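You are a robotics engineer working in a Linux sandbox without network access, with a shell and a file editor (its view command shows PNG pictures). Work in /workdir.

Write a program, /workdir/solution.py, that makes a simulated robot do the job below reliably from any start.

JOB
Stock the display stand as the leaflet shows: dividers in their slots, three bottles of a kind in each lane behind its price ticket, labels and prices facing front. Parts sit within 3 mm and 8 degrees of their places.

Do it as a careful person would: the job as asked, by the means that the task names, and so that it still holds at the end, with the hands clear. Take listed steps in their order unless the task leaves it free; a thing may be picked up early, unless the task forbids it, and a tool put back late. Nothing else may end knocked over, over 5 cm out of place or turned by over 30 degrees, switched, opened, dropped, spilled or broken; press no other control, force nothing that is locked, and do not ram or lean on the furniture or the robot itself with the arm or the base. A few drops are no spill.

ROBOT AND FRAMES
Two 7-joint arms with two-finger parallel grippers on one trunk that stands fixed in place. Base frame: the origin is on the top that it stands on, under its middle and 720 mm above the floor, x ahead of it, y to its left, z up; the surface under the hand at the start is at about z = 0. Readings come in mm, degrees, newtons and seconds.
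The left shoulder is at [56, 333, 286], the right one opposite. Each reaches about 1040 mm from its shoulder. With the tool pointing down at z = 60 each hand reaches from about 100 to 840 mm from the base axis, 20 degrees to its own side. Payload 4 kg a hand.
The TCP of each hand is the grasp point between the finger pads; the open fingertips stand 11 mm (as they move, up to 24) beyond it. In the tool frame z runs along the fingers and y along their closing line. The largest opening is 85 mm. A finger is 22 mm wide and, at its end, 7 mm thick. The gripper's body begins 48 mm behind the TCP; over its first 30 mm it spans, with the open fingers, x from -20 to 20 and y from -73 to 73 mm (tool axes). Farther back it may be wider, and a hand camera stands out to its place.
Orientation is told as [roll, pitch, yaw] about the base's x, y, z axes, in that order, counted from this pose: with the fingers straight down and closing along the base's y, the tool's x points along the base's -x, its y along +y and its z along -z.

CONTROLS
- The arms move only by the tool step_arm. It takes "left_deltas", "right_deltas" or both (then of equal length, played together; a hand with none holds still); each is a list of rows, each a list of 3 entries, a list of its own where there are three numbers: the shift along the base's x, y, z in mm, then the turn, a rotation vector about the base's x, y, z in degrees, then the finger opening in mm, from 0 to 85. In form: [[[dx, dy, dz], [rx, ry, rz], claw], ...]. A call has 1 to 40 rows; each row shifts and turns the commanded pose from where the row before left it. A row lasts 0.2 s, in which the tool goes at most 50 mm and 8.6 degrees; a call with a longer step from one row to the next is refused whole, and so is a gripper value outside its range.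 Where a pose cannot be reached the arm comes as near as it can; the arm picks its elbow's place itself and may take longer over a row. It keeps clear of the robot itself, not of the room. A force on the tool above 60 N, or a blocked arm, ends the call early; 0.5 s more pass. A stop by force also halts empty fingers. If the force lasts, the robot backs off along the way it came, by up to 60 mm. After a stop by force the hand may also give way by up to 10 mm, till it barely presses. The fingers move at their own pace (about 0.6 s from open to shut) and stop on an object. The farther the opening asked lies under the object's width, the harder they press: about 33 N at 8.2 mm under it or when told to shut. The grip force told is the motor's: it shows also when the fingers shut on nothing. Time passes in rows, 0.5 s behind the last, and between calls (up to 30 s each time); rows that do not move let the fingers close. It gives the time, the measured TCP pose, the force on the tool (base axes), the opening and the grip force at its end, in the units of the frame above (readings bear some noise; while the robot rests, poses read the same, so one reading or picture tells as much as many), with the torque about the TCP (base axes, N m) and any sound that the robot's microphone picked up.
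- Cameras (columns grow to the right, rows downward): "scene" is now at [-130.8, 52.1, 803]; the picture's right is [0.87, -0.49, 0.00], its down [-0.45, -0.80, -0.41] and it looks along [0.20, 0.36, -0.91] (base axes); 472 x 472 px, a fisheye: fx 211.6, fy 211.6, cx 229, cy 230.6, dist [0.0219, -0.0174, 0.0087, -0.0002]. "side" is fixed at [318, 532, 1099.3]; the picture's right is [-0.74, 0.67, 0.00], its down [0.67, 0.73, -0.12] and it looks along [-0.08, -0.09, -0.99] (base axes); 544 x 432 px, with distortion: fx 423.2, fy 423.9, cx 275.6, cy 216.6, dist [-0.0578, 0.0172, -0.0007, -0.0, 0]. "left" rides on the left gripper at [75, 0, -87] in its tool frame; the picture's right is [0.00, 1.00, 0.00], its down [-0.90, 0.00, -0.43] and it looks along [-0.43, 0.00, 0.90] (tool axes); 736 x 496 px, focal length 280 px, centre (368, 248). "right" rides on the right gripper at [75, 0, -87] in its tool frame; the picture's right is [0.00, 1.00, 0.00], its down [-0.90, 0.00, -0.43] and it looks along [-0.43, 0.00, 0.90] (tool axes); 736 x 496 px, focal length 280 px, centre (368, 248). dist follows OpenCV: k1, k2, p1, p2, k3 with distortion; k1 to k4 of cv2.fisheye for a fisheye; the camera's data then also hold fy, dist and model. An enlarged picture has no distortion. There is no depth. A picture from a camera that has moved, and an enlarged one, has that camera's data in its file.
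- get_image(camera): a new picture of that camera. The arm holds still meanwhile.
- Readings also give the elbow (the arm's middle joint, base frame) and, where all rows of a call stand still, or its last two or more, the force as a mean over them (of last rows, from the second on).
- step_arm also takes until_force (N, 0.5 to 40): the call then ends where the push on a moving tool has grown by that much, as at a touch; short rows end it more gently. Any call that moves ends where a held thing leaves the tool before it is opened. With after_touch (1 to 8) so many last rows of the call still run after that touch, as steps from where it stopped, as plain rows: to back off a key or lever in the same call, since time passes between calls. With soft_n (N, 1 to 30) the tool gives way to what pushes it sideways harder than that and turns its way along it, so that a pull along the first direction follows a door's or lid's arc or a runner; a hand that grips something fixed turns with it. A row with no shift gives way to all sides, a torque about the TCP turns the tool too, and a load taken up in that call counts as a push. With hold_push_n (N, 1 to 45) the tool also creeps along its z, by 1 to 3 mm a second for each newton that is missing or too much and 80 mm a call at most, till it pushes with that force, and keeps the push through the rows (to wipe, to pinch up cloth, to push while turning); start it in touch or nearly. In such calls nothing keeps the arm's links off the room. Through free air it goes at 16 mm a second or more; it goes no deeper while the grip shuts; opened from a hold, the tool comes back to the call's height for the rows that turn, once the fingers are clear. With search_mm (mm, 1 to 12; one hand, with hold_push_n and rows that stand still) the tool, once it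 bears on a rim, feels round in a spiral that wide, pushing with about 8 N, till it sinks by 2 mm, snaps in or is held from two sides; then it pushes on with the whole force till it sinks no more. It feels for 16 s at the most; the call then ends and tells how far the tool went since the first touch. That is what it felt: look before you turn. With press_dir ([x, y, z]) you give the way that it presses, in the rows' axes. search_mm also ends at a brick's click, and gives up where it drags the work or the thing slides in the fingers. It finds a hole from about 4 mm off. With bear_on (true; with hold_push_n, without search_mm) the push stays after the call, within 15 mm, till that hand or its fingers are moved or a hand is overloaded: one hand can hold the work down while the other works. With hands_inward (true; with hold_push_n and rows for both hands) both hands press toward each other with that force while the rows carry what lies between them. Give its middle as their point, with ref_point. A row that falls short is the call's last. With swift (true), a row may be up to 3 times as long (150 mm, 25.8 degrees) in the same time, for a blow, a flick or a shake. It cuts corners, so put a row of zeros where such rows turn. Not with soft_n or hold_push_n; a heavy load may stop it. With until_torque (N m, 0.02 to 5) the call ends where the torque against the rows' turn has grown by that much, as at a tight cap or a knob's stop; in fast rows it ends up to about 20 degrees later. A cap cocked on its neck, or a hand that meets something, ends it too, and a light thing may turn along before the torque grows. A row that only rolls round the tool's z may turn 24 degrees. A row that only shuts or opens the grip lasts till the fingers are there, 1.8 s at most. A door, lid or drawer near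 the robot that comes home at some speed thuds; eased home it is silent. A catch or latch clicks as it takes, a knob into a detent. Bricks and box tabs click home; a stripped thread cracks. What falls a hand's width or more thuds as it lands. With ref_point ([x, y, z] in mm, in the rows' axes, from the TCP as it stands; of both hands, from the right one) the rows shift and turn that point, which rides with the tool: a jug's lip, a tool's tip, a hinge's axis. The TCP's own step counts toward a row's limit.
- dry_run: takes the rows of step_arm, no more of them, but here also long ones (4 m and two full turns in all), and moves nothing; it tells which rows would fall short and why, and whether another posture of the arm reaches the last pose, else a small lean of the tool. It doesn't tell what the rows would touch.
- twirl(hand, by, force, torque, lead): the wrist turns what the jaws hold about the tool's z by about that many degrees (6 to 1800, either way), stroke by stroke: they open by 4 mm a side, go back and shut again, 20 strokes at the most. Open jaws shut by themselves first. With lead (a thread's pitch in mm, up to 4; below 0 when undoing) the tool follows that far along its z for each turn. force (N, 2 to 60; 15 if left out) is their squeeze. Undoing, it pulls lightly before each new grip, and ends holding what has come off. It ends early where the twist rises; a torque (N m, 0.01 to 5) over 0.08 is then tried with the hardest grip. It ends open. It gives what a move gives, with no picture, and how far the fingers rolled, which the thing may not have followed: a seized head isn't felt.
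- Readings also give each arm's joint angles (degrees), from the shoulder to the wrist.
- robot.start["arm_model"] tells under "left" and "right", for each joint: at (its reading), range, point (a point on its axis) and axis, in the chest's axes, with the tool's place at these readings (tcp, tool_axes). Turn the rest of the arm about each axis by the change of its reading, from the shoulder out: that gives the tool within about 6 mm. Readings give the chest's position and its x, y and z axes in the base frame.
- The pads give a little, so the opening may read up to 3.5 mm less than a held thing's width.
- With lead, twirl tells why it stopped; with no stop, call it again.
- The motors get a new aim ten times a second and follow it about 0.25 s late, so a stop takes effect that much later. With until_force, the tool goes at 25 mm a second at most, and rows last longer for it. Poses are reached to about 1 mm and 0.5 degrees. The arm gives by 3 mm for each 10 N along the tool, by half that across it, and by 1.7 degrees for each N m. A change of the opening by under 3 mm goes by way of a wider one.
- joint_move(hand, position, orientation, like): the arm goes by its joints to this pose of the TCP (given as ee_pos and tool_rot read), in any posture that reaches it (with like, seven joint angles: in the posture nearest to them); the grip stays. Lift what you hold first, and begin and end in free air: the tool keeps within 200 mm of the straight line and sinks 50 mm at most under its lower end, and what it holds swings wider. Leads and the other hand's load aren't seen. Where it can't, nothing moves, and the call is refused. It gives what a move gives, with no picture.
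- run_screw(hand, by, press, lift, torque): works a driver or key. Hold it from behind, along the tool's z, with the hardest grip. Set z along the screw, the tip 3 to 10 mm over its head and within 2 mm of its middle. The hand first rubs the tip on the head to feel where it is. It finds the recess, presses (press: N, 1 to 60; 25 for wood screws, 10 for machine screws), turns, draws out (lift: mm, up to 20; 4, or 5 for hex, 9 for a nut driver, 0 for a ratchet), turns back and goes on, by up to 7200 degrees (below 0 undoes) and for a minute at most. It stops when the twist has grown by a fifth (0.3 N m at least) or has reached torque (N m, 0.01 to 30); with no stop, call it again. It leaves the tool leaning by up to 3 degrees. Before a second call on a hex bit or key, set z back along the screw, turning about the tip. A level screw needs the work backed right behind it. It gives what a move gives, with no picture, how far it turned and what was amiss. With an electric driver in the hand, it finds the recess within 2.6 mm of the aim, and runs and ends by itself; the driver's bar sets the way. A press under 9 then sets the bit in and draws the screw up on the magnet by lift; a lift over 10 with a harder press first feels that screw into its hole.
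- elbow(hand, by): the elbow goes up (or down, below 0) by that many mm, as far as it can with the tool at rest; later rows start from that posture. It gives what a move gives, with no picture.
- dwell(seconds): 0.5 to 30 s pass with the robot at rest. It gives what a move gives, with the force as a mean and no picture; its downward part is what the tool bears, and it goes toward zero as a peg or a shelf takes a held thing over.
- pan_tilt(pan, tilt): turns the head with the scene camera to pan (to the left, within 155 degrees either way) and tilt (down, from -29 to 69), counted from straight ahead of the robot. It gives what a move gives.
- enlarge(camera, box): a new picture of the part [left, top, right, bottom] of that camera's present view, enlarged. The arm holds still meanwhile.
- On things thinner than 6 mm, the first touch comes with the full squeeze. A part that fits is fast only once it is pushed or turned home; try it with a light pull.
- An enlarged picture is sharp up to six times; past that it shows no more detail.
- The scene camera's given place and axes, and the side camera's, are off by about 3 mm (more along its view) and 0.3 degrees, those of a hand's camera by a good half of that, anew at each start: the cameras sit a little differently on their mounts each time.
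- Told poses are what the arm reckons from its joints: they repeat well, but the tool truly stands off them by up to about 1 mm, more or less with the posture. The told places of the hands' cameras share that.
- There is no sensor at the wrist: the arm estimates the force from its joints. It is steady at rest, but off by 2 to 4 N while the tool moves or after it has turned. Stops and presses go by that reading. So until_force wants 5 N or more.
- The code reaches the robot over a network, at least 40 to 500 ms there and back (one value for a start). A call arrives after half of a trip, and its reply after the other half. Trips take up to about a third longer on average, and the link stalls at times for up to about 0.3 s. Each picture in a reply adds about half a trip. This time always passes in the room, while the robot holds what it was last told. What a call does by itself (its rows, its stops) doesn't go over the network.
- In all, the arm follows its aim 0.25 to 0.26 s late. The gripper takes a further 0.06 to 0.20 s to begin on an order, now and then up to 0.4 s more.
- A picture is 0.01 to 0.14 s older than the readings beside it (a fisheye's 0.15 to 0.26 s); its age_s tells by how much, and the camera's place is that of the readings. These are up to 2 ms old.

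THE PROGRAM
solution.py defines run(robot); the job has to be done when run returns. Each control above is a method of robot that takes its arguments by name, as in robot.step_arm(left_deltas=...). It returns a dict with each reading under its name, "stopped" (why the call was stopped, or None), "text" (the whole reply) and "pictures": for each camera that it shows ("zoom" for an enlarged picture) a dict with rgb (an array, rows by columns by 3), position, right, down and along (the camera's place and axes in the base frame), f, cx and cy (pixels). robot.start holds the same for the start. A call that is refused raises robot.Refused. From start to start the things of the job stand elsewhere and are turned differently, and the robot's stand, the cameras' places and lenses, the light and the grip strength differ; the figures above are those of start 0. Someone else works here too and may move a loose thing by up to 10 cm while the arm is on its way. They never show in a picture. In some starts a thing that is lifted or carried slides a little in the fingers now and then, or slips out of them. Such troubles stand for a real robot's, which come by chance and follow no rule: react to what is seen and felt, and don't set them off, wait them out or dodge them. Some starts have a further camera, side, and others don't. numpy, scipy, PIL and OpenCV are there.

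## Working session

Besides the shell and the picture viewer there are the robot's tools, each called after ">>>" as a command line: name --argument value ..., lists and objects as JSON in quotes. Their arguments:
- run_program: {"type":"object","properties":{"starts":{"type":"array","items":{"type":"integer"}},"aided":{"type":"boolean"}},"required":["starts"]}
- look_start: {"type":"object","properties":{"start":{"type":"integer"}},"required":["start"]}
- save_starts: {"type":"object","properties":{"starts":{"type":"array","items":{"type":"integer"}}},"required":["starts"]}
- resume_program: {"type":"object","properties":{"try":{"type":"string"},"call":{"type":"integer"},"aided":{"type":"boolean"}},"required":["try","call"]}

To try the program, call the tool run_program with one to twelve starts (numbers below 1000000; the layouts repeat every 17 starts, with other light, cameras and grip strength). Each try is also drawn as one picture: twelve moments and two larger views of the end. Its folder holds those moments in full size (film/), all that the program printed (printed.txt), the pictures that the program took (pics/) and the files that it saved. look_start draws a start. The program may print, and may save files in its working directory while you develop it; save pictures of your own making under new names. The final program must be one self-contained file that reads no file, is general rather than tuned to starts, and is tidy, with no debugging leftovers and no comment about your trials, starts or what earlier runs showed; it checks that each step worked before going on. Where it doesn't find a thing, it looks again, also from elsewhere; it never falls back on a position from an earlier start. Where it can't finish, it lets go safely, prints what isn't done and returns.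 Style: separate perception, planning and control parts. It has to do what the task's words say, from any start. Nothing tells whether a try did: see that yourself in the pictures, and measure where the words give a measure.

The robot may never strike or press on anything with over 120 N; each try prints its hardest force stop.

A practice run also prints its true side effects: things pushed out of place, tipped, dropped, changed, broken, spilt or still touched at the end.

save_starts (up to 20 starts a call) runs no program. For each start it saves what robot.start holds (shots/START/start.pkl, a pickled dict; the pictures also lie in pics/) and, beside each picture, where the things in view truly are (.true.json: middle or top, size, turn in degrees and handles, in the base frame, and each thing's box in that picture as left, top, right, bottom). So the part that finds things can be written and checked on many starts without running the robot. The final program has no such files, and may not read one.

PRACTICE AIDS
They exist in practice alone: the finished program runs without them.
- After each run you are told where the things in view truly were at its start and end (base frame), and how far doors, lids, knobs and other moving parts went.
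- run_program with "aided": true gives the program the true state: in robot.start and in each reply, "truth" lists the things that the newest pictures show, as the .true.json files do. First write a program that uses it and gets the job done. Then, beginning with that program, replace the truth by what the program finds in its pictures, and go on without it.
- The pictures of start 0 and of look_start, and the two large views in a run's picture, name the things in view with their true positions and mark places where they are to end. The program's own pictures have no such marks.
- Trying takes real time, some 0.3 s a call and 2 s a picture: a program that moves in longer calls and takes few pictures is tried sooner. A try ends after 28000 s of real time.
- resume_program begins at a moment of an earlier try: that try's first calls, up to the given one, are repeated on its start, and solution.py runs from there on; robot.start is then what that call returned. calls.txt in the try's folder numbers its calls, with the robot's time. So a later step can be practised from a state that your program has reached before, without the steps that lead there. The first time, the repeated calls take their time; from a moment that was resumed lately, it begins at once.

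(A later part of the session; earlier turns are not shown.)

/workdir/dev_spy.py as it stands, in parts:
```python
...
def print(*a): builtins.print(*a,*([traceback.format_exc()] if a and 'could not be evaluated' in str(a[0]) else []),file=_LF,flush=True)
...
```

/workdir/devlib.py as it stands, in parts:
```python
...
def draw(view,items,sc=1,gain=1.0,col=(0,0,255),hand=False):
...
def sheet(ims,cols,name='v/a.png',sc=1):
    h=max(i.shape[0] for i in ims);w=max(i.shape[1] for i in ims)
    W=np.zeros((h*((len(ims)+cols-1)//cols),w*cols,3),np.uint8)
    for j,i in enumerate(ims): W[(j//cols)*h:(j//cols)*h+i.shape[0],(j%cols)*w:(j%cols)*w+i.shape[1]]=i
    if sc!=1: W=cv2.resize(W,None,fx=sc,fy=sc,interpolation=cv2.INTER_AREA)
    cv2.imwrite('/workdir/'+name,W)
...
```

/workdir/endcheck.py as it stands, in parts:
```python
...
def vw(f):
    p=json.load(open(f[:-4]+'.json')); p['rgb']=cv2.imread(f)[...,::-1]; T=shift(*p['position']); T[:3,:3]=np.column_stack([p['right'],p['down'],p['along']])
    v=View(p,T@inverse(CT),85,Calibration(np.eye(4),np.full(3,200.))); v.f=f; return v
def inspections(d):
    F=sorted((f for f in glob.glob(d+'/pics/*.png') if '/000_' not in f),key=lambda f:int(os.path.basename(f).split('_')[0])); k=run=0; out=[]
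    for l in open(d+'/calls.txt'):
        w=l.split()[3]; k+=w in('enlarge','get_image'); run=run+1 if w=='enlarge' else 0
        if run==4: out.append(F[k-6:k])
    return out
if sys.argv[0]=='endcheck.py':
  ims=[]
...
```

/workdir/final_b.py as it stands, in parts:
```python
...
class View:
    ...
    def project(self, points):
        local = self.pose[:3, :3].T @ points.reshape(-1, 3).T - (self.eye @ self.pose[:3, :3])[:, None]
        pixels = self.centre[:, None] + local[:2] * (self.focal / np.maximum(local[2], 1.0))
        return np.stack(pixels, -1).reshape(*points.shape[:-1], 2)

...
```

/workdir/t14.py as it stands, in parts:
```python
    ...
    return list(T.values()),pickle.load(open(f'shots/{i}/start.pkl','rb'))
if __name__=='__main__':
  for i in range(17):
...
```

```bash
cd /workdir && sed -n 1,300p src/26_scene.py
```

```text
ON_LEVEL, ANY_WAY = (1, 1, 0, 0, 0, 1), (1, 1, 1, 1, 1, 1)


def guess_white(views):
    """Roughly the colour that a camera gives to white: that of the brightest pale surfaces in its views."""
    colours = np.vstack([view.rgb[::4, ::4].reshape(-1, 3) for view in views])
    return np.median(colours[colours.min(1) >= np.percentile(colours.min(1), 98)], axis=0)


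def find_white(views, stand):
    """The colour that a camera gives to white, from the floor of the empty stand."""
    floor = moved(stand, grid(range(-100, 101, 10), range(-70, 71, 10), [STAND_FLOOR]))
    return np.median(np.vstack([view.colours(floor)[view.shows(floor)] for view in views]), axis=0) / FLOOR_LIGHTNESS


def best_views(views, points, others=(), most=5):
    """The views that show the most of some points from the nearest."""
    def worth(view):
        return view.shows(points, others).mean() * view.focal / np.linalg.norm(view.eye - points.mean(0))
    return sorted(views, key=worth, reverse=True)[:most]


def tones_of(views, points, normal, others=(), facing=0.15):
    """The tones of points on a flat surface, from all the views that face it."""
    seen = [np.zeros((0, 3))]
    for view in views:
        shown = view.shows(points + 2 * normal, others) & (dot(unit(view.eye - points), normal) > facing)
        if shown.any():
            seen.append(view.tones(points[shown]))
    return np.vstack(seen)


def find_stand(views, last=None, stocked=()):
    """The stand's pose, or None. It is also sought where it was last; stocked are its parts, in its frame."""
    def fitted(pose):
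        parts = [solid for part in stocked for solid in part.at(pose @ part.pose).solids]
        fits = [fit_pose(STAND, [view], pose, (3.5, 3.5, 3, 0.2, 0.2, 1), 12, parts)
                for view in best_views(views, moved(pose, STAND.core), most=4)]
        x, y, *_, yaw = np.median([fit.numbers for fit in fits], axis=0)
        support = np.median([fit.support for fit in fits])
        return support, upright(*moved(pose, (x, y, 0))[:2], 0, heading(pose[:3, 0]) + yaw)

    looks = [[Face(PALE, upright(0, 0, STAND_FLOOR, 90), (170, 232), "band"),
              Face(PALE, shift(z=48) @ turn(X * 14), (232, 209), "band")]]
    if stocked:
        wall = Face(PALE, shift(0, 100, 44) @ turn(X * 90), (232, 60))
        looks.append([part_face(part, part.pose) for part in [*stocked[-4:][::-1], stocked[0]]] + [wall])

    def guesses():
        yield from [] if last is None else [[last]]
        spotter = Spotter(views)
        for faces in looks:
            spotted = [pose for pose, _ in spotter.spot(faces, [np.eye(4)], ON_LEVEL)]
            for _ in range(4):
                yield from ([pose, pose @ turn(Z * 180)] for pose in spotted[:1])
                spotted = [pose for pose in spotted if gap(pose, spotted[0]) > 60]

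    best = 0.65, None
    for poses in guesses():
        best = max(best, *(fitted(fitted(pose)[1]) for pose in poses), key=lambda pair: pair[0])
        if best[0] > 0.8:
            break
    return best[1]


def read_lanes(views, stand):
    """The lanes' products from left to right, by the colours of the headers on the back wall, or None."""
    headers = [tones_of(views, moved(stand, grid(x + np.arange(-26, 27, 2), [98.7], range(52, 69, 2))), -stand[:3, 1])
               for x in LANES]
    if min(map(len, headers)) < 100:
        return None
    hues = np.array([header[:, 1:].mean(0) for header in headers])

    def agreement(products):
        painted = tones(np.array([product.ticket_paint[-1] for product in products]))[:, 1:]
        return dot(unit(hues - hues.mean(0)), unit(painted)).min()

    best = max(itertools.permutations(PRODUCTS), key=agreement)
    return best if agreement(best) > 0.3 else None


def face_points(plate, side, xs, zs):
    return moved(plate.pose, grid(xs, [side * plate.shape.thickness / 2], zs))


def lettering(ticket, height, view, others):
    """Evidence from one view, from -1 to 1, that the ticket's front has light letters at about a height."""
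    middle = moved(ticket.pose, (0, -3, height))
    pixels_per_area = -np.linalg.det(view.project(middle + ticket.pose[:3, ::2].T) - view.project(middle))
    if pixels_per_area < 0.3 or not view.shows(middle + np.outer((-24, 0, 24), ticket.pose[:3, 0]), others, 12).all():
        return 0.0
    points = face_points(ticket, -1, (-24, -22, 22, 24, *range(-7, 8)), height + np.arange(-8, 9))
    lightness = view.tones(points)[:, 0].reshape(19, -1)
    lighter = (lightness[4:].mean(0) - lightness[:4].mean(0)).max()
    return np.clip(lighter / 0.15 - 2, -1, 1) * min(pixels_per_area, 1)


def read_ticket(ticket, views, others=()):
    """Turns a ticket's pose to have the price at its front and the name at its top; its clarity sums the evidence."""
    yellow = 0.0
    for side in (-1, 1):
        points = face_points(ticket, side, range(-22, 23, 4), range(15, 28, 3))
        seen = tones_of(views, points, side * ticket.pose[:3, 1], others)
        yellow += side * (likeness(seen, YELLOW) - likeness(seen, ticket.product.ticket_paint)).sum()
    if yellow > 5 + 5 * np.clip(ticket.clarity, 0, 2):
        ticket.pose = ticket.flipped(Z)
    ticket.clarity += sum(lettering(ticket, 37, view, others) - lettering(ticket, 5, view, others) for view in views)
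    if ticket.clarity < -0.7:
        ticket.pose, ticket.clarity = ticket.flipped(Y), 0.0


def mantle(radius, heights):
    """Points all round a bottle at some heights, and their normals."""
    angles = np.repeat(np.linspace(0, 2 * np.pi, 16, endpoint=False), len(heights))
    normals = np.column_stack([np.cos(angles), np.sin(angles), 0 * angles])
    return radius * normals + np.outer(np.tile(heights, 16), Z), normals


def share_of(paint, part, patches, views, others):
    """How well some patches (points, normals) of a part show a paint, from 0 to 1; a half if out of sight."""
    solids = [*others, *part.solids]
    seen = np.vstack([tones_of(views, moved(part.pose, points), normals @ part.pose[:3, :3].T, solids, 0.3)
                      for points, normals in patches])
    return likeness(seen, shaded(paint)).mean() if len(seen) > 4 else 0.5


def paint_share(part, views, others):
    """How well a bottle's cap or a plate's faces show their paint."""
    shape = part.shape
    if part.is_bottle:
        patches = [(grid((-11, 0, 11), (-11, 0, 11), [shape.height]), Z), mantle(shape.cap_radius, [shape.height - 4])]
    else:
        xs = np.linspace(-0.4, 0.4, 9) * shape.length
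        patches = [(grid(xs, [side * shape.thickness / 2], (14, 22, 30)), side * Y) for side in (-1, 1)]
    return share_of(part_face(part).paint, part, patches, views, others)


def label_share(bottle, views, others):
    patch = mantle(bottle.shape.radius, np.linspace(*bottle.shape.label, 8)[1:-1])
    return share_of(bottle.product.label_paint, bottle, [patch], views, others)


def halo_share(plate, views, parts):
    """How much of a plate's paint is seen just outside its outline, where no other part is."""
    rings = [view.rgb[view.covered(plate.solids, 5) & ~view.covered(plate.solids + parts + view.hand)] / view.white
             for view in best_views(views, moved(plate.pose, plate.shape.core))]
    return likeness(tones(np.vstack(rings + [np.ones(3)])), part_face(plate).paint).mean()


def unchanged_share(part, views):
    """How much of a part lies in unchanged parts of the views that could be compared with earlier ones."""
    points = moved(part.pose, part.shape.core)
    marks = [view.look_up(view.unchanged, points)[view.shows(points)] for view in views if view.unchanged.any()]
    return np.mean(np.hstack([0] + marks))


def freedom(part, within):
    """How far a part may be off in its own axes: one that stands keeps its height and stays upright."""
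    rise, tilt = (0.4, 0.1) if part.stands else (within / 3, 4.5 if part.shape is TICKET else 3.0)
    return within / 3, within / 3, rise, tilt, tilt, 0.001 if part.is_bottle else max(tilt, within / 5)


def fit_part(part, views, others, within, spread=None):
    middle, lowest = shift(z=part.shape.height / 2), moved(part.pose, part.shape.corners)[:, 2].min()
    others = [solid for solid in others if part.stands or solid.corners[:, 2].max() > lowest + 5]

    def place(numbers):
        return [part.pose @ middle @ nudge(numbers) @ inverse(middle)] * len(views)

    return EdgeFit(part.shape, views, place, spread or freedom(part, within), others).search(within).refine()


def settled(part):
    """A part's pose, made exact if it nearly stands or lies flat, on the table or on the stand's floor."""
    shape, (length, normal, height) = part.shape, part.pose[:3, :3].T
    if part.is_bottle and part.tilt < 3.5:
        posture = turn(Z * heading(length))
    elif part.is_bottle and abs(part.tilt - 90) < 3.5:
        posture = turn(Z * (heading(height) + 90)) @ lying(shape)
    elif not part.is_bottle and abs(part.tilt - 90) < 6.5 and abs(length[2]) * shape.length < 7:
        posture = turn(Z * heading(length)) @ lying(shape, Y * normal[2])
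    else:
        return part.pose
    poses = [shift(*part.middle[:2], floor) @ posture for floor in (0, STAND_FLOOR)]
    slack = 3.5 if part.is_bottle else 6.0
    return next((pose for pose in poses if abs(part.at(pose).middle[2] - part.middle[2]) < slack), part.pose)


def slide_to_rims(plate, views, others):
    """A shift in a plate's plane that is clearly needed for its paint to end at its rims.

    An edge fit can be content with two opposite rims, or take the print for the other two.
    """
    half, paint = np.array([plate.shape.length, 0, plate.shape.height]) / 2, shaded(ground_paint(plate))
    slides, total = np.arange(-40.0, 41), np.zeros(3)
    for along, across in ((X, Z), (Z, X)):
        marks = np.multiply.outer(half @ along + np.array([-3, 3]), (-1, 1))[..., None] + slides
        rim = half * Z + np.outer(np.linspace(-0.7, 0.7, 5), half * across)
        points = moved(plate.pose, rim + marks[..., None, None] * along)
        merit, weight = 0, 1
        for view in views:
            inner, outer = view.tones(points)
            seen = view.shows(points, others).all(0) * abs(unit(view.eye - plate.middle) @ plate.pose[:3, 1])
            merit = merit + (seen * likeness(inner, paint) * contrast_of(inner, outer)).sum((0, 2))
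            weight = weight + seen.sum((0, 2))
        merit = ndimage.uniform_filter1d(merit / weight, 3)
        if merit.max() > 2 * merit[abs(slides) < 3].max() + 0.1:
            total += slides[merit.argmax()] * along
    return total


def measure(part, views, others, within):
    """Brings a part's pose up to date and returns the share of its edges that are seen; 0 if it isn't there."""
    fit = fit_part(part, views, others, within)
    slide = np.zeros(3) if part.is_bottle or fit.support < 0.3 else slide_to_rims(part.at(fit.pose), views, others)
    if slide.any():
        fit = max(fit, fit_part(part.at(fit.pose @ shift(*slide)), views, others, within), key=lambda fit: fit.support)
    if fit.support < 0.45 or paint_share(part.at(fit.pose), views, others) < (0.2 if fit.support < 0.8 else 0.05):
        return 0.0
    part.pose = fit.pose if part.stands else settled(part.at(fit.pose))
    return fit.support


def find_seat(plate, place, views, others):
    """Gives a plate the pose of its place, or a raised one if it has not gone home; False if it isn't there."""
    plate.pose, half = place.pose, plate.shape.length / 2
    fit = fit_part(plate, views, others, 12, (1.5, 0.2, 4, 1.0, 180 / half, 0.15))
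    home = fit_part(plate, views, others, 2, (0.5, 0.3, 0.1, 1.5, 0.05, 0.15))
    rise = moved(inverse(place.pose) @ fit.pose, grid((-half, half), [0], [0]))[:, 2].max()
    if rise > 6 and fit.support > max(home.support + 0.06, 0.5) and fit.count > 100:
        plate.pose = fit.pose
    return paint_share(plate, views, others) > 0.15


def find_front(bottle, views, others):
    """Turns a standing bottle's pose to where its label is, unless that is known better already."""
    angle, clarity = read_label(bottle, views, others)
    if clarity > min(bottle.clarity, CLEAR):
        bottle.pose, bottle.clarity = bottle.pose @ turn(Z * angle), clarity


def fit_in_hand(part, view, spread, window):
    """Fits a held part's pose; spread holds shifts along the tool's axes, and turns about the pads."""
    pads = view.tool @ shift(z=fingertip(view.opening) - 8)

    def place(numbers):
        return [pads @ nudge(numbers) @ inverse(pads) @ part.pose]

    return EdgeFit(part.shape, [view], place, spread).search(window, 4000).refine()


def see_held_bottle(bottle, view, others):
    """A held bottle's pose, by its own hand's camera. That sees the label at a slant, so slight turns count less."""
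    fit = fit_in_hand(bottle, view, (1, 1, 5, 0.1, 0.1, 0.01), 16)
    bottle = bottle.at(fit.pose) if fit.support > 0.5 else bottle
    angle, clarity = read_label(bottle, [view], others)
    return bottle.pose @ turn(Z * (clarity > CLEAR and abs(angle) < 18) * angle**3 / (angle**2 + 25))


def see_released_bottle(bottle, view, others):
    """The pose of a bottle that stands between the open fingers."""
    fit = fit_part(bottle, [view], others, 8)
    return fit.pose if fit.support > 0.45 else bottle.pose


def see_held_plate(plate, view):
    """A held plate's pose, as its own hand's camera shows it edge-on."""
    fit = fit_in_hand(plate, view, (0.01, 0.5, 0.01, 0.15, 0.01, 0.15), 3)
    plate = plate.at(fit.pose) if fit.support > 0.5 else plate
    return plate.pose @ shift(*find_slide(plate, view))


def find_slide(plate, view):
    """How a plate that is seen edge-on is shifted in its own plane: its rim is even from corner to corner."""
    shape, side = plate.shape, np.sign(view.tool[:3, 0] @ plate.pose[:3, 0])
    eye = moved(inverse(plate.pose), view.eye) * [1, 0, 1]
    corners = grid([side * shape.length / 2], [0], [shape.height, 0]) - eye

    def bearings(rays):
        return np.maximum.accumulate(np.arctan2(side * rays[..., 0], -rays[..., 2]), axis=-1)

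    steps = np.arange(bearings(corners)[0] - 0.1, bearings(corners)[1] + 0.1, 0.001)
    distances = np.interp(steps, bearings(corners), np.linalg.norm(corners, axis=1))
    rim = eye + distances[:, None] * np.column_stack([side * np.sin(steps), 0 * steps, -np.cos(steps)])
    across = np.outer(np.linspace(-0.3, 0.3, 9), shape.thickness * Y)
    seen = view.tones(moved(plate.pose, rim[:, None] + across)).mean(1)
    sharp, smooth = [np.linalg.norm(ndimage.gaussian_filter1d(seen, blur, axis=0, order=1), axis=1) for blur in (2, 10)]
    change = view.shows(moved(plate.pose, rim)) * np.maximum(sharp - smooth - 0.004, 0)
    edge = change / (change + 0.02)
    slides = grid(np.arange(-8, 8, 0.2), [0], np.arange(-8, 3, 0.5))
    marks = bearings(corners + slides[:, None])
    on_rim = (steps < marks[:, 1:] - 0.015) & (abs(steps - marks[:, :1]) > 0.015)
    at_corners = np.interp(marks, steps, ndimage.maximum_filter1d(edge, 3)).sum(1)
    merit = at_corners - (edge * on_rim).max(1) - slides**2 @ [0.04, 0, 0.012]
    return np.minimum(slides[merit.argmax()], (8, 0, 0)) * (merit.max() > 0.3)


class Clutter:
    """Where the table is bare, and the space that unknown things, such as the leaflet, may take up.
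```

```bash
cd /workdir && sed -n 300,647p src/26_scene.py
```

```text
    Space is free if some view looks through it at the table or at a known thing. A wall is supposed at
    the table's far edge, with room for what may stand out from it.
    """

    CELL = 15.0

    def __init__(self, views, known, stand):
        self.axes = [np.arange(0, 850, self.CELL), np.arange(*WORK_AREA[1], self.CELL), np.arange(0, 300, self.CELL)]
        points, size = grid(*self.axes), [len(axis) for axis in self.axes]
        around = moved(stand, grid(range(-200, 201, 10), range(-200, 201, 10), [0]))
        around = around[np.min([solid.distance(around) for solid in known], axis=0) > 15]
        table = np.median(tones_of(views, around, Z), axis=0)
        bare = free = shown = 0
        for view in views:
            open_ = ~view.covered(view.hand, 6)
            on_table = ndimage.binary_erosion(self._like_table(view.tones() - table), iterations=3)
            bare = bare + view.look_up(np.float32(on_table & open_), points)
            free = free + view.look_up(np.float32((on_table | view.covered(known, 4)) & open_), points)
            shown = shown + view.look_up(np.float32(open_), points)
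        beyond_robot = (points[:, 0] > 280) & (points[:, 2] < points[:, 0] - 280)
        taken = ndimage.binary_opening(((free == 0) & (shown >= 3) & beyond_robot).reshape(size), np.ones((2, 2, 2)))
        self._room = (ndimage.distance_transform_edt(~taken) - ndimage.distance_transform_edt(taken) - 0.5) * self.CELL
        self._bare = ndimage.distance_transform_edt(bare.reshape(size)[..., 0] >= 2) * self.CELL
        farthest = ((self._bare > 2 * self.CELL) * self.axes[0][:, None]).max(0)
        edge = max(np.percentile(farthest, 95) + 2 * self.CELL, WORK_AREA[0][1] + self.CELL)
        self.wall = along_y([(edge, 0), (2000, 0), (2000, 900), (edge - 70, 900), (edge - 70, 150)], (-2000, 2000))

    @staticmethod
    def _like_table(differences):
        """Where tones differ from the table's no more than light, shade and their warm and cool casts explain."""
        lighter, redder, bluer = cv2.split(cv2.GaussianBlur(differences, (0, 0), 1.5))
        cooler, greener = (bluer - redder) / 2, -(bluer + redder) / 2
        return (abs(lighter) < 0.7) & (abs(cooler) < 0.15) & (greener < 0.08) & (greener > 0.2 * cooler.clip(0) - 0.035)

    def room(self, points):
        """The distance from each point to unknown things; below 0 within them."""
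        cells = (points - [axis[0] for axis in self.axes]) / self.CELL
        above = np.maximum(points[..., 2] - self.axes[2][-1], 0)
        return ndimage.map_coordinates(self._room, np.moveaxis(cells, -1, 0), order=1, mode="nearest") + 3 * above

    def bare_spots(self, radius):
        return grid(*self.axes[:2], [0])[self._bare.ravel() > radius]


class Scene:
    """The stand, its places, and the parts that are known to be somewhere and are not in a hand."""

    def __init__(self, stand, products):
        self.stand, self.places = stand, leaflet_places(products)
        self.parts, self.holders, self.refuted = [], [], []
        self.clutter = self.first_views = None

    def on_stand(self, place):
        return place.at(self.stand @ place.pose)

    def over_stand(self, point, margin=0.0):
        return (abs(moved(inverse(self.stand), point)[..., :2]) < np.add((116, 101.5), margin)).all(-1)

    def centred_in_lane(self, tool):
        """A tool pose that closes across a lane, brought to the lane's very middle; any other stays as it is."""
        local = inverse(self.stand) @ tool
        lane = min(LANES, key=lambda x: abs(x - local[0, 3]))
        if not self.over_stand(tool[:3, 3]) or abs(lane - local[0, 3]) > 10 or abs(local[0, 1]) < 0.97:
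            return tool
        return self.stand @ upright(lane, *local[1:3, 3], -90 * np.sign(local[0, 1])) @ TOOL_DOWN

    def part_solids(self, without=None):
        return [solid for part in self.parts if part is not without for solid in part.solids]

    def solids(self, without=None):
        return STAND.at(self.stand) + self.holders + self.part_solids(without)

    def missing(self, kind):
        return sum(place.is_like(kind) for place in self.places) - sum(part.is_like(kind) for part in self.parts)

    def occupant(self, place):
        """The part that stands in a place, well or badly, or None."""
        return next((part for part in self.parts
                     if part.is_like(place) and part.tilt < 20 and part.miss(self.on_stand(place))[0] < 20), None)

    def is_filled(self, place, slack):
        """Whether a plate is home in its place, or a bottle within slack mm and as many degrees as go with that."""
        part, slack = self.occupant(place), slack if place.is_bottle else 0.5
        return part is not None and bool(np.all(np.array(part.miss(self.on_stand(place))) <= (slack, slack * 8 / 3)))

    def placed(self):
        return [part for part in map(self.occupant, self.places) if part]

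    def loose(self):
        placed = self.placed()
        return [part for part in self.parts if part not in placed]

    def strays(self):
        return [part for part in self.loose() if self.over_stand(moved(part.pose, part.shape.skin)).any()]

    def _blocks(self, part, place):
        way_in = [place.at(shift(z=height) @ self.stand @ place.pose) for height in (0, 40)]
        return any(part.overlaps(way) or way.overlaps(part) for way in way_in)

    def is_blocked(self, place, part):
        return any(self._blocks(stray, place) for stray in self.strays() if stray is not part)

    def candidates(self, place):
        """The parts of which one is to be moved next in order to fill a place."""
        strays = [part for part in self.strays() if part.is_bottle or part.is_like(place) or self._blocks(part, place)]
        occupant = self.occupant(place)
        return strays or ([occupant] if occupant else [part for part in self.loose() if part.is_like(place)])

    def neighbours(self, parts):
        """The bottles that may keep a hand from some parts, the nearest first."""
        def distance(bottle):
            skins = [moved(part.pose, part.shape.skin) for part in parts]
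            return min((solid.distance(skin).min() for skin in skins for solid in bottle.solids), default=np.inf)

        bottles = [part for part in self.parts if part.is_bottle and part not in parts]
        return sorted((bottle for bottle in bottles if distance(bottle) < 50), key=distance)

    def move_stand(self, stand):
        for part in self.parts:
            if self.over_stand(part.middle):
                part.pose = stand @ inverse(self.stand) @ part.pose
        self.stand = stand

    def measure_stand(self, view, held=()):
        """Brings the stand's pose up to date from a close view; False if it isn't where it was."""
        fit = self._fit_stand(view, held)
        if fit.count > 50 and fit.support > (0.6 if fit.count > 120 else 0.8):
            self.move_stand(fit.pose)
        return fit.count <= 120 or fit.support > 0.6

    def _fit_stand(self, view, held=()):
        level = upright(*self.stand[:2, 3], 0, heading(self.stand[:3, 0]))
        return fit_pose(STAND, [view], level, (2, 2, 0.6, 0.08, 0.08, 0.5), 7, [*self.part_solids(), *held])

    def inspect(self, views):
        """Measures the parts in the stand against the stand itself; False if something isn't there."""
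        fits = [fit for fit in map(self._fit_stand, views) if fit.support > 0.55]
        if len(fits) < 2:
            return False
        views, count = [fit.views[0].carried(self.stand @ inverse(fit.pose)) for fit in fits], len(self.parts)
        for place, part in [(place, self.occupant(place)) for place in self.places if self.occupant(place)]:
            others = self.solids(part)
            if part.is_bottle:
                there = any(measure(part, views, others, within) for within in (10, 20))
            else:
                there = find_seat(part, self.on_stand(place), views, others)
            if not there:
                self.parts.remove(part)
            elif part.shape is TICKET:
                read_ticket(part, views, others)
        return len(self.parts) == count

    def foremost_bottles(self):
        """The bottle at the front of each lane."""
        return list({part.product: part for part in self.placed() if part.is_bottle}.values())

    def unread_tickets(self):
        """The tickets in the stand that may be upside down, since their names have not been seen."""
        return [part for part in self.placed() if part.shape is TICKET and part.clarity < 0.7]

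    def inspect_print(self, part, view):
        """Reads a bottle's label or a ticket in the stand from a close view."""
        others = self.solids(part)
        fit = fit_part(part, [view], others, 4)
        if fit.support > 0.45:
            read = find_front if part.is_bottle else read_ticket
            read(part, [view.carried(part.pose @ inverse(fit.pose))], others)

    def survey(self, views):
        """Finds anew all the parts but those that are in their places."""
        self.parts = self.placed()
        self.first_views, placed = self.first_views or views, len(self.parts)
        for view in views:
            view.compare(self.first_views)
        doubtful = self._admit_clear(self._standing_bottles(views), views, 0.45)
        doubtful += self._admit_clear(self._racked_plates(views), views, 0.28)
        for kind in self._missing_kinds():
            doubtful += self._fallen(kind, views) + self._in_lanes(kind, views)
        doubtful += [self.on_stand(place) for place in self.places if not place.is_bottle]
        self._admit_likeliest(doubtful, views)
        for part in self.parts[placed:]:
            self.holders += holder_of(part) if part.is_racked else []
            self._find_front(part, views)
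        self.clutter = Clutter(views, self.solids(), self.stand)

    def _missing_kinds(self):
        return list({place.name: place for place in self.places if self.missing(place)}.values())

    def _has_room_for(self, part):
        may_touch = not part.stands or self.over_stand(part.middle)
        return self.missing(part) and not any(part.overlaps(other, may_touch) or other.overlaps(part, may_touch)
                                              for other in self.parts)

    def _is_refuted(self, part):
        return any(part.is_like(other) and part.miss(other)[0] < 12 for other in self.refuted)

    def _credibility(self, part, views):
        """Measures a supposed part, and tells from 0 to 1 how well its edges and paints are seen."""
        others = self.solids()
        views = best_views(views, moved(part.pose, part.shape.core), others)
        support = measure(part, views, others, 8)
        if support and not part.stands:
            support = measure(part, views, others, 8)
        label = label_share(part, views, others) if part.is_bottle else 0.5
        return support * np.sqrt(paint_share(part, views, others) * label)

    def _admit_clear(self, guesses, views, least):
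        """Takes up the (score, part) guesses that score well and bear measuring; returns the next best parts."""
        for part in distinct(guesses, least, 30):
            if self._has_room_for(part) and not self._is_refuted(part) and self._credibility(part, views) > 0.2:
                self.parts.append(part)
        rest = [(score, part) for score, part in guesses if score > 0.15 and self._has_room_for(part)]
        return distinct(rest, 0.15, 8)

    def _likelihood(self, part, views):
        """A stricter credibility. What seemed to lie there from the outset is hardly a fallen part."""
        likelihood = self._credibility(part, views) * (0.4 if self._is_refuted(part) else 1)
        if likelihood and not part.is_bottle:
            likelihood *= (1 - halo_share(part, views, self.part_solids())) ** (2 if part.product else 1)
        if likelihood and not part.stands:
            likelihood *= (1 - 0.9 * unchanged_share(part, views)) * (1 - self._sunk_share(part)) ** 3
        return likelihood

    def _admit_likeliest(self, parts, views):
        rated = [(self._likelihood(part, views), part) for part in parts if self._has_room_for(part)]
        for credibility, part in sorted(rated, key=lambda pair: -pair[0]):
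            if credibility > 0.1 and self._has_room_for(part):
                self.parts.append(part)

    def _standing_bottles(self, views):
        """Guesses, as (score, part), of bottles that stand on the table or in the stand."""
        spotter = Spotter(views, self.part_solids())
        return [(score, kind.at(pose)) for kind in self._missing_kinds() if kind.is_bottle for floor in (0, STAND_FLOOR)
                for pose, score in spotter.spot([part_face(kind)], [shift(z=floor)], (1, 1, 0, 0, 0, 0))
                if self.over_stand(pose[:3, 3]) == (floor > 0)]

    def _racked_plates(self, views):
        """Guesses, as (score, part), of dividers in their rack and tickets in their strip."""
        spotter = Spotter(views, self.part_solids())
        bands = {TICKET: Face(WOOD, shift(z=8), (70, 36), "band"),
                 DIVIDER: Face(SLATE, shift(z=DIVIDER.height), (DIVIDER.length, DIVIDER.thickness), "band")}
        return [(score, kind.at(pose)) for kind in self._missing_kinds() if not kind.is_bottle
                for pose, score in spotter.spot([part_face(kind), bands[kind.shape]], [shift(z=HOLDER_FLOOR)], ON_LEVEL)
                if not self.over_stand(pose[:3, 3])]

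    def _fallen(self, kind, views):
        """Supposed parts of a kind that lie on the table, lie in the stand, or lean anywhere."""
        shape, flat, spotter = kind.shape, lying(kind.shape), Spotter(views, self.part_solids() + [MAST], 0.7)
        if kind.is_bottle:
            faces = [Face(shaded(paint), shift(z=np.mean(ends)) @ turn(X * 90), (2 * radius, np.ptp(ends)))
                     for paint, radius, ends in ((kind.product.label_paint, shape.radius, shape.label),
                                                 (kind.product.cap_paint, shape.cap_radius, shape.cap))]
            leans = [shift(z=height) @ turn(X * roll) @ flat for height, roll in ((0, 0), (14, 0), (45, 0), (35, -40))]
        else:
            faces = [Face(shaded(part_face(kind.at(flat)).paint), part_face(kind).pose, (shape.length, shape.height))]
            leans = [shift(z=height) @ turn(tip) @ flat for height in (20, 35, 55)
                     for tip in (0 * X, 30 * X, 60 * X, 90 * X, 45 * Y, 90 * Y)[:4 if shape is DIVIDER else 6]]
        round_stand = np.add.outer(self.stand[:2, 3], (-150, 150))
        searches = (([flat], ON_LEVEL, REACHED_AREA, 8), ([shift(z=STAND_FLOOR) @ flat], ON_LEVEL, round_stand, 4),
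                    (leans, ANY_WAY, WORK_AREA, 10), (leans, ANY_WAY, round_stand, 4))
        found = []
        for postures, freedoms, area, most in searches:
            guesses = [(score, kind.at(pose)) for pose, score in spotter.spot(faces, postures, freedoms, area)]
            resting = [(score, part) for score, part in guesses if score > 0.12 and self._rests(part)]
            found += distinct(resting, 0.12, most)
        return found

    def _in_lanes(self, kind, views):
        """Supposed bottles of a kind that lie along a lane, where the dividers hide much of them."""
        others, found = self.solids(), []
        views = best_views(views, moved(self.stand, grid(LANES, (-50, 0, 50), [50])), others)
        for yaw in (0, 180) if kind.is_bottle else ():
            bottles = [kind.at(self.stand @ upright(x, STAND_MIDDLE + y, STAND_FLOOR, yaw) @ lying(kind.shape))
                       for x in LANES for y in range(-36, 37, 8)]
            found += distinct([(paint_share(bottle, views, others) * label_share(bottle, views, others), bottle)
                               for bottle in bottles if self._has_room_for(bottle)], 0.05, 3)
        return found

    def _sunk_share(self, part):
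        """How much of a supposed part would stick in the table, the stand or a holder."""
        points, solids = moved(part.pose, part.shape.core) + 2 * Z, [TABLE, *STAND.at(self.stand), *self.holders]
        return np.mean(np.min([solid.distance(points) for solid in solids], axis=0) < 0)

    def _crosses_divider(self, part):
        """Whether a supposed ticket would pass through a divider, well under its top edge."""
        for divider in self.parts if part.shape is TICKET else ():
            x, y, z = moved(inverse(divider.pose) @ part.pose, TICKET.skin).T
            beside = y[(abs(x) < DIVIDER.length / 2 - 8) & (z > -5)]
            if divider.shape is DIVIDER and z.max() < DIVIDER.height - 5 and (beside > 0).any() and (beside < 0).any():
                return True
        return False

    def _rests(self, part):
        """Whether a part could lie as it is supposed to: on the table or on a known thing."""
        points = moved(part.pose, part.shape.skin)
        return (points[:, 2].min() > -12 and MAST.distance(part.middle) > 30 and not self._crosses_divider(part)
                and min(solid.distance(points).min() for solid in [TABLE, *self.solids()]) < 12)

    def _find_front(self, part, views):
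        """Turns a part's pose so that its top is up and its front is where the print says."""
        others = self.solids(part)
        views = best_views(views, moved(part.pose, part.shape.core), others, 10)
        if not part.is_bottle and part.tilt > 90:
            part.pose = part.flipped(X)
        if part.shape is TICKET:
            read_ticket(part, views, others)
            part.clarity += 3 * part.is_racked
        if part.is_bottle and part.tilt < 20:
            find_front(part, views, others)
            part.clarity = min(part.clarity, CLEAR / 2)


def distinct(guesses, least, most):
    """Copies of the best parts of (score, part) guesses that lie apart, up to so many of a kind."""
    parts = []
    for score, part in sorted(guesses, key=lambda pair: -pair[0]):
        gaps = [np.linalg.norm(other.middle - part.middle) for other in parts if other.is_like(part)]
        if score > least and len(gaps) < most and min(gaps, default=np.inf) > 6:
            parts.append(part.at(part.pose))
    return parts


def ground_paint(plate):
    """A plate's paint. A fallen ticket may look washed out, as it mirrors the light from above."""
    if plate.product is None:
        return SLATE
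    paint = plate.product.ticket_paint
    return paint if plate.stands else (*paint, 0.48 * np.array(paint[-1]) + 0.2)


def part_face(part, pose=np.eye(4)):
    """The top of a bottle's cap, or the face of a plate."""
    shape = part.shape
    if part.is_bottle:
        return Face(part.product.cap_paint, pose @ shift(z=shape.height), 2 * [2 * shape.cap_radius], "disc")
    paint = ground_paint(part) + (YELLOW if part.product else ())
    return Face(paint, pose @ shift(z=shape.height / 2) @ turn(X * 90), (shape.length, shape.height))


def holder_of(plate):
    """The piece of the rack or of the ticket strip in which a plate stands."""
    if plate.product:
        return [block((-44, 44), (-18, 18), (-HOLDER_FLOOR, 8)).at(plate.pose)]
    return [block(xs, (-18, 18), (-HOLDER_FLOOR, top)).at(plate.pose)
            for xs, top in (((-58, -42), 15), ((-42, 42), 0), ((42, 58), 15))]
```

```bash
cd /workdir && cat devlib.py; cat > t_421.py <<'E'
exec(open('endcheck.py').read())
d='runs/042_start421'
F=sorted((f for f in glob.glob(d+'/pics/*.png') if '/000_' not in f),key=lambda f:int(os.path.basename(f).split('_')[0]))
C=[l.split() for l in open(d+'/calls.txt') if l.split()[3] in('enlarge','get_image')]
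if __name__=='__main__' and sys.argv[0]=='t_421.py':
  ims=[]
  for f,c in zip(F,C):
    if 'zoom' in f and float(c[1])>150:
        v=vw(f); p=v.project(np.array([[367.,-45,30]]))[0]
        if 0<p[0]<v.rgb.shape[1] and 0<p[1]<v.rgb.shape[0]:
            im=cv2.resize(draw(v,[]),(360,260)); cv2.putText(im,'%s %s'%(c[0],c[1]),(5,20),0,.6,(0,255,255),2); ims.append(im)
  print(len(ims)); sheet(ims[:20],5,sc=1)
E
python3 t_421.py
```

```text
import glob,pickle,json,sys,os,time
for _f in sorted(glob.glob('/workdir/src/*.py')): exec(compile(open(_f).read(),_f,'exec'))
def draw(view,items,sc=1,gain=1.0,col=(0,0,255),hand=False):
    im=np.clip(view.rgb[...,::-1]*gain,0,255).astype(np.uint8)
    im=cv2.resize(im,None,fx=sc,fy=sc,interpolation=cv2.INTER_CUBIC)
    pts=[]
    for shape,pose in items:
        e=shape.edges(moved(inverse(pose),view.eye)); p=moved(pose,e[:,:3]); pts.append(p[view.shows(p)])
    if hand: pts+=[s.edge_points(1)[0] for s in view.hand]
    for p in pts:
        for u in (view.project(p)+.5)*sc-.5:
            if abs(u).max()<5000: cv2.circle(im,tuple(np.round(u*16).astype(int).tolist()),10,col,-1,cv2.LINE_AA,4)
    return im
def sheet(ims,cols,name='v/a.png',sc=1):
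    h=max(i.shape[0] for i in ims);w=max(i.shape[1] for i in ims)
    W=np.zeros((h*((len(ims)+cols-1)//cols),w*cols,3),np.uint8)
    for j,i in enumerate(ims): W[(j//cols)*h:(j//cols)*h+i.shape[0],(j%cols)*w:(j%cols)*w+i.shape[1]]=i
    if sc!=1: W=cv2.resize(W,None,fx=sc,fy=sc,interpolation=cv2.INTER_AREA)
    cv2.imwrite('/workdir/'+name,W)
np.set_printoptions(suppress=True,linewidth=200,precision=2)
exec(open('/workdir/dev_spy.py').read().split('def true_parts')[1].split('LOG=[]')[0].join(['def true_parts','']))
def load(d,tags=None):
    L=pickle.load(open(d+'/log.pkl','rb')); F=sorted((f for f in glob.glob(d+'/pics/*.png') if '/000_' not in f),key=lambda f:int(os.path.basename(f).split('_')[0])); out=[]
    assert len(L)==len(F),(len(L),len(F))
    for l,f in zip(L,F):
        if tags and l['tag'] not in tags: continue
        p=json.load(open(f[:-4]+'.json')); p['rgb']=cv2.imread(f)[...,::-1]
        v=View(p,l['tool'],l['opening'],Calibration(l['mount'],l.get('white',np.full(3,200.)))); v.l=l; v.f=f; out.append(v)
    return out
def all_truth(V):
    P=[];S=None
    for v in V:
        s,ps=true_parts(v.l['truth']); S=s if s is not None else S
        P+=[p for p in ps if not any(gap(p.pose,q.pose)<10 for q in P)]
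    for p,pr in zip(sorted([p for p in P if p.shape is TICKET],key=lambda p:p.pose[1,3]),(IRON,FISH_OIL,LUTEIN)): p.product=pr
    return S,P

def survey_views(d):
    V=load(d,['survey']); L=pickle.load(open(d+'/log.pkl','rb'))
    for side in('left','right'):
        vs=[v for v in V if v.l['side']==side]; w=guess_white(vs)
        ms=[l['mount'] for l in L if l['side']==side]
        for v in vs: v.calibrate(Calibration(ms[-1],w))
    return V
KINDS={p.name:p for p in leaflet_places(PRODUCTS)}
def scene_of(v):
    sc=Scene(v.l['stand'],PRODUCTS); sc.parts=[KINDS[n].at(p) for n,p in v.l['parts']]; return sc
def lazy(d):
    L=pickle.load(open(d+'/log.pkl','rb')); F=sorted((f for f in glob.glob(d+'/pics/*.png') if '/000_' not in f),key=lambda f:int(os.path.basename(f).split('_')[0]))
    for l,f in zip(L,F): l['f']=f
    return L[:len(F)]
def view_of(l):
    f=l['f']; p=json.load(open(f[:-4]+'.json')); p['rgb']=cv2.imread(f)[...,::-1]
    v=View(p,l['tool'],l['opening'],Calibration(l['mount'],l.get('white',np.full(3,200.)))); v.l=l; v.f=f; return v

def first_survey(d):
    """views of the first survey, uncalibrated, and a function that calibrates them"""
    L=lazy(d); V=[view_of(l) for l in L if l['tag']=='survey' and l['n']<45][:16]
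    for s in('left','right'):
        vs=[v for v in V if v.l['side']==s]; w=guess_white(vs)
        for v in vs: v.calibrate(Calibration(np.eye(4),w))
    def cal(S):
        for s in('left','right'):
            vs=[v for v in V if v.l['side']==s]; C=[view_of(l) for l in L if '_calibrate' in l['tag'] and l['side']==s][:3]
            c=Calibration([l['mount'] for l in L if l['side']==s][-1],find_white(C or vs,S))
            for v in vs: v.calibrate(c)
    return V,cal
29
```

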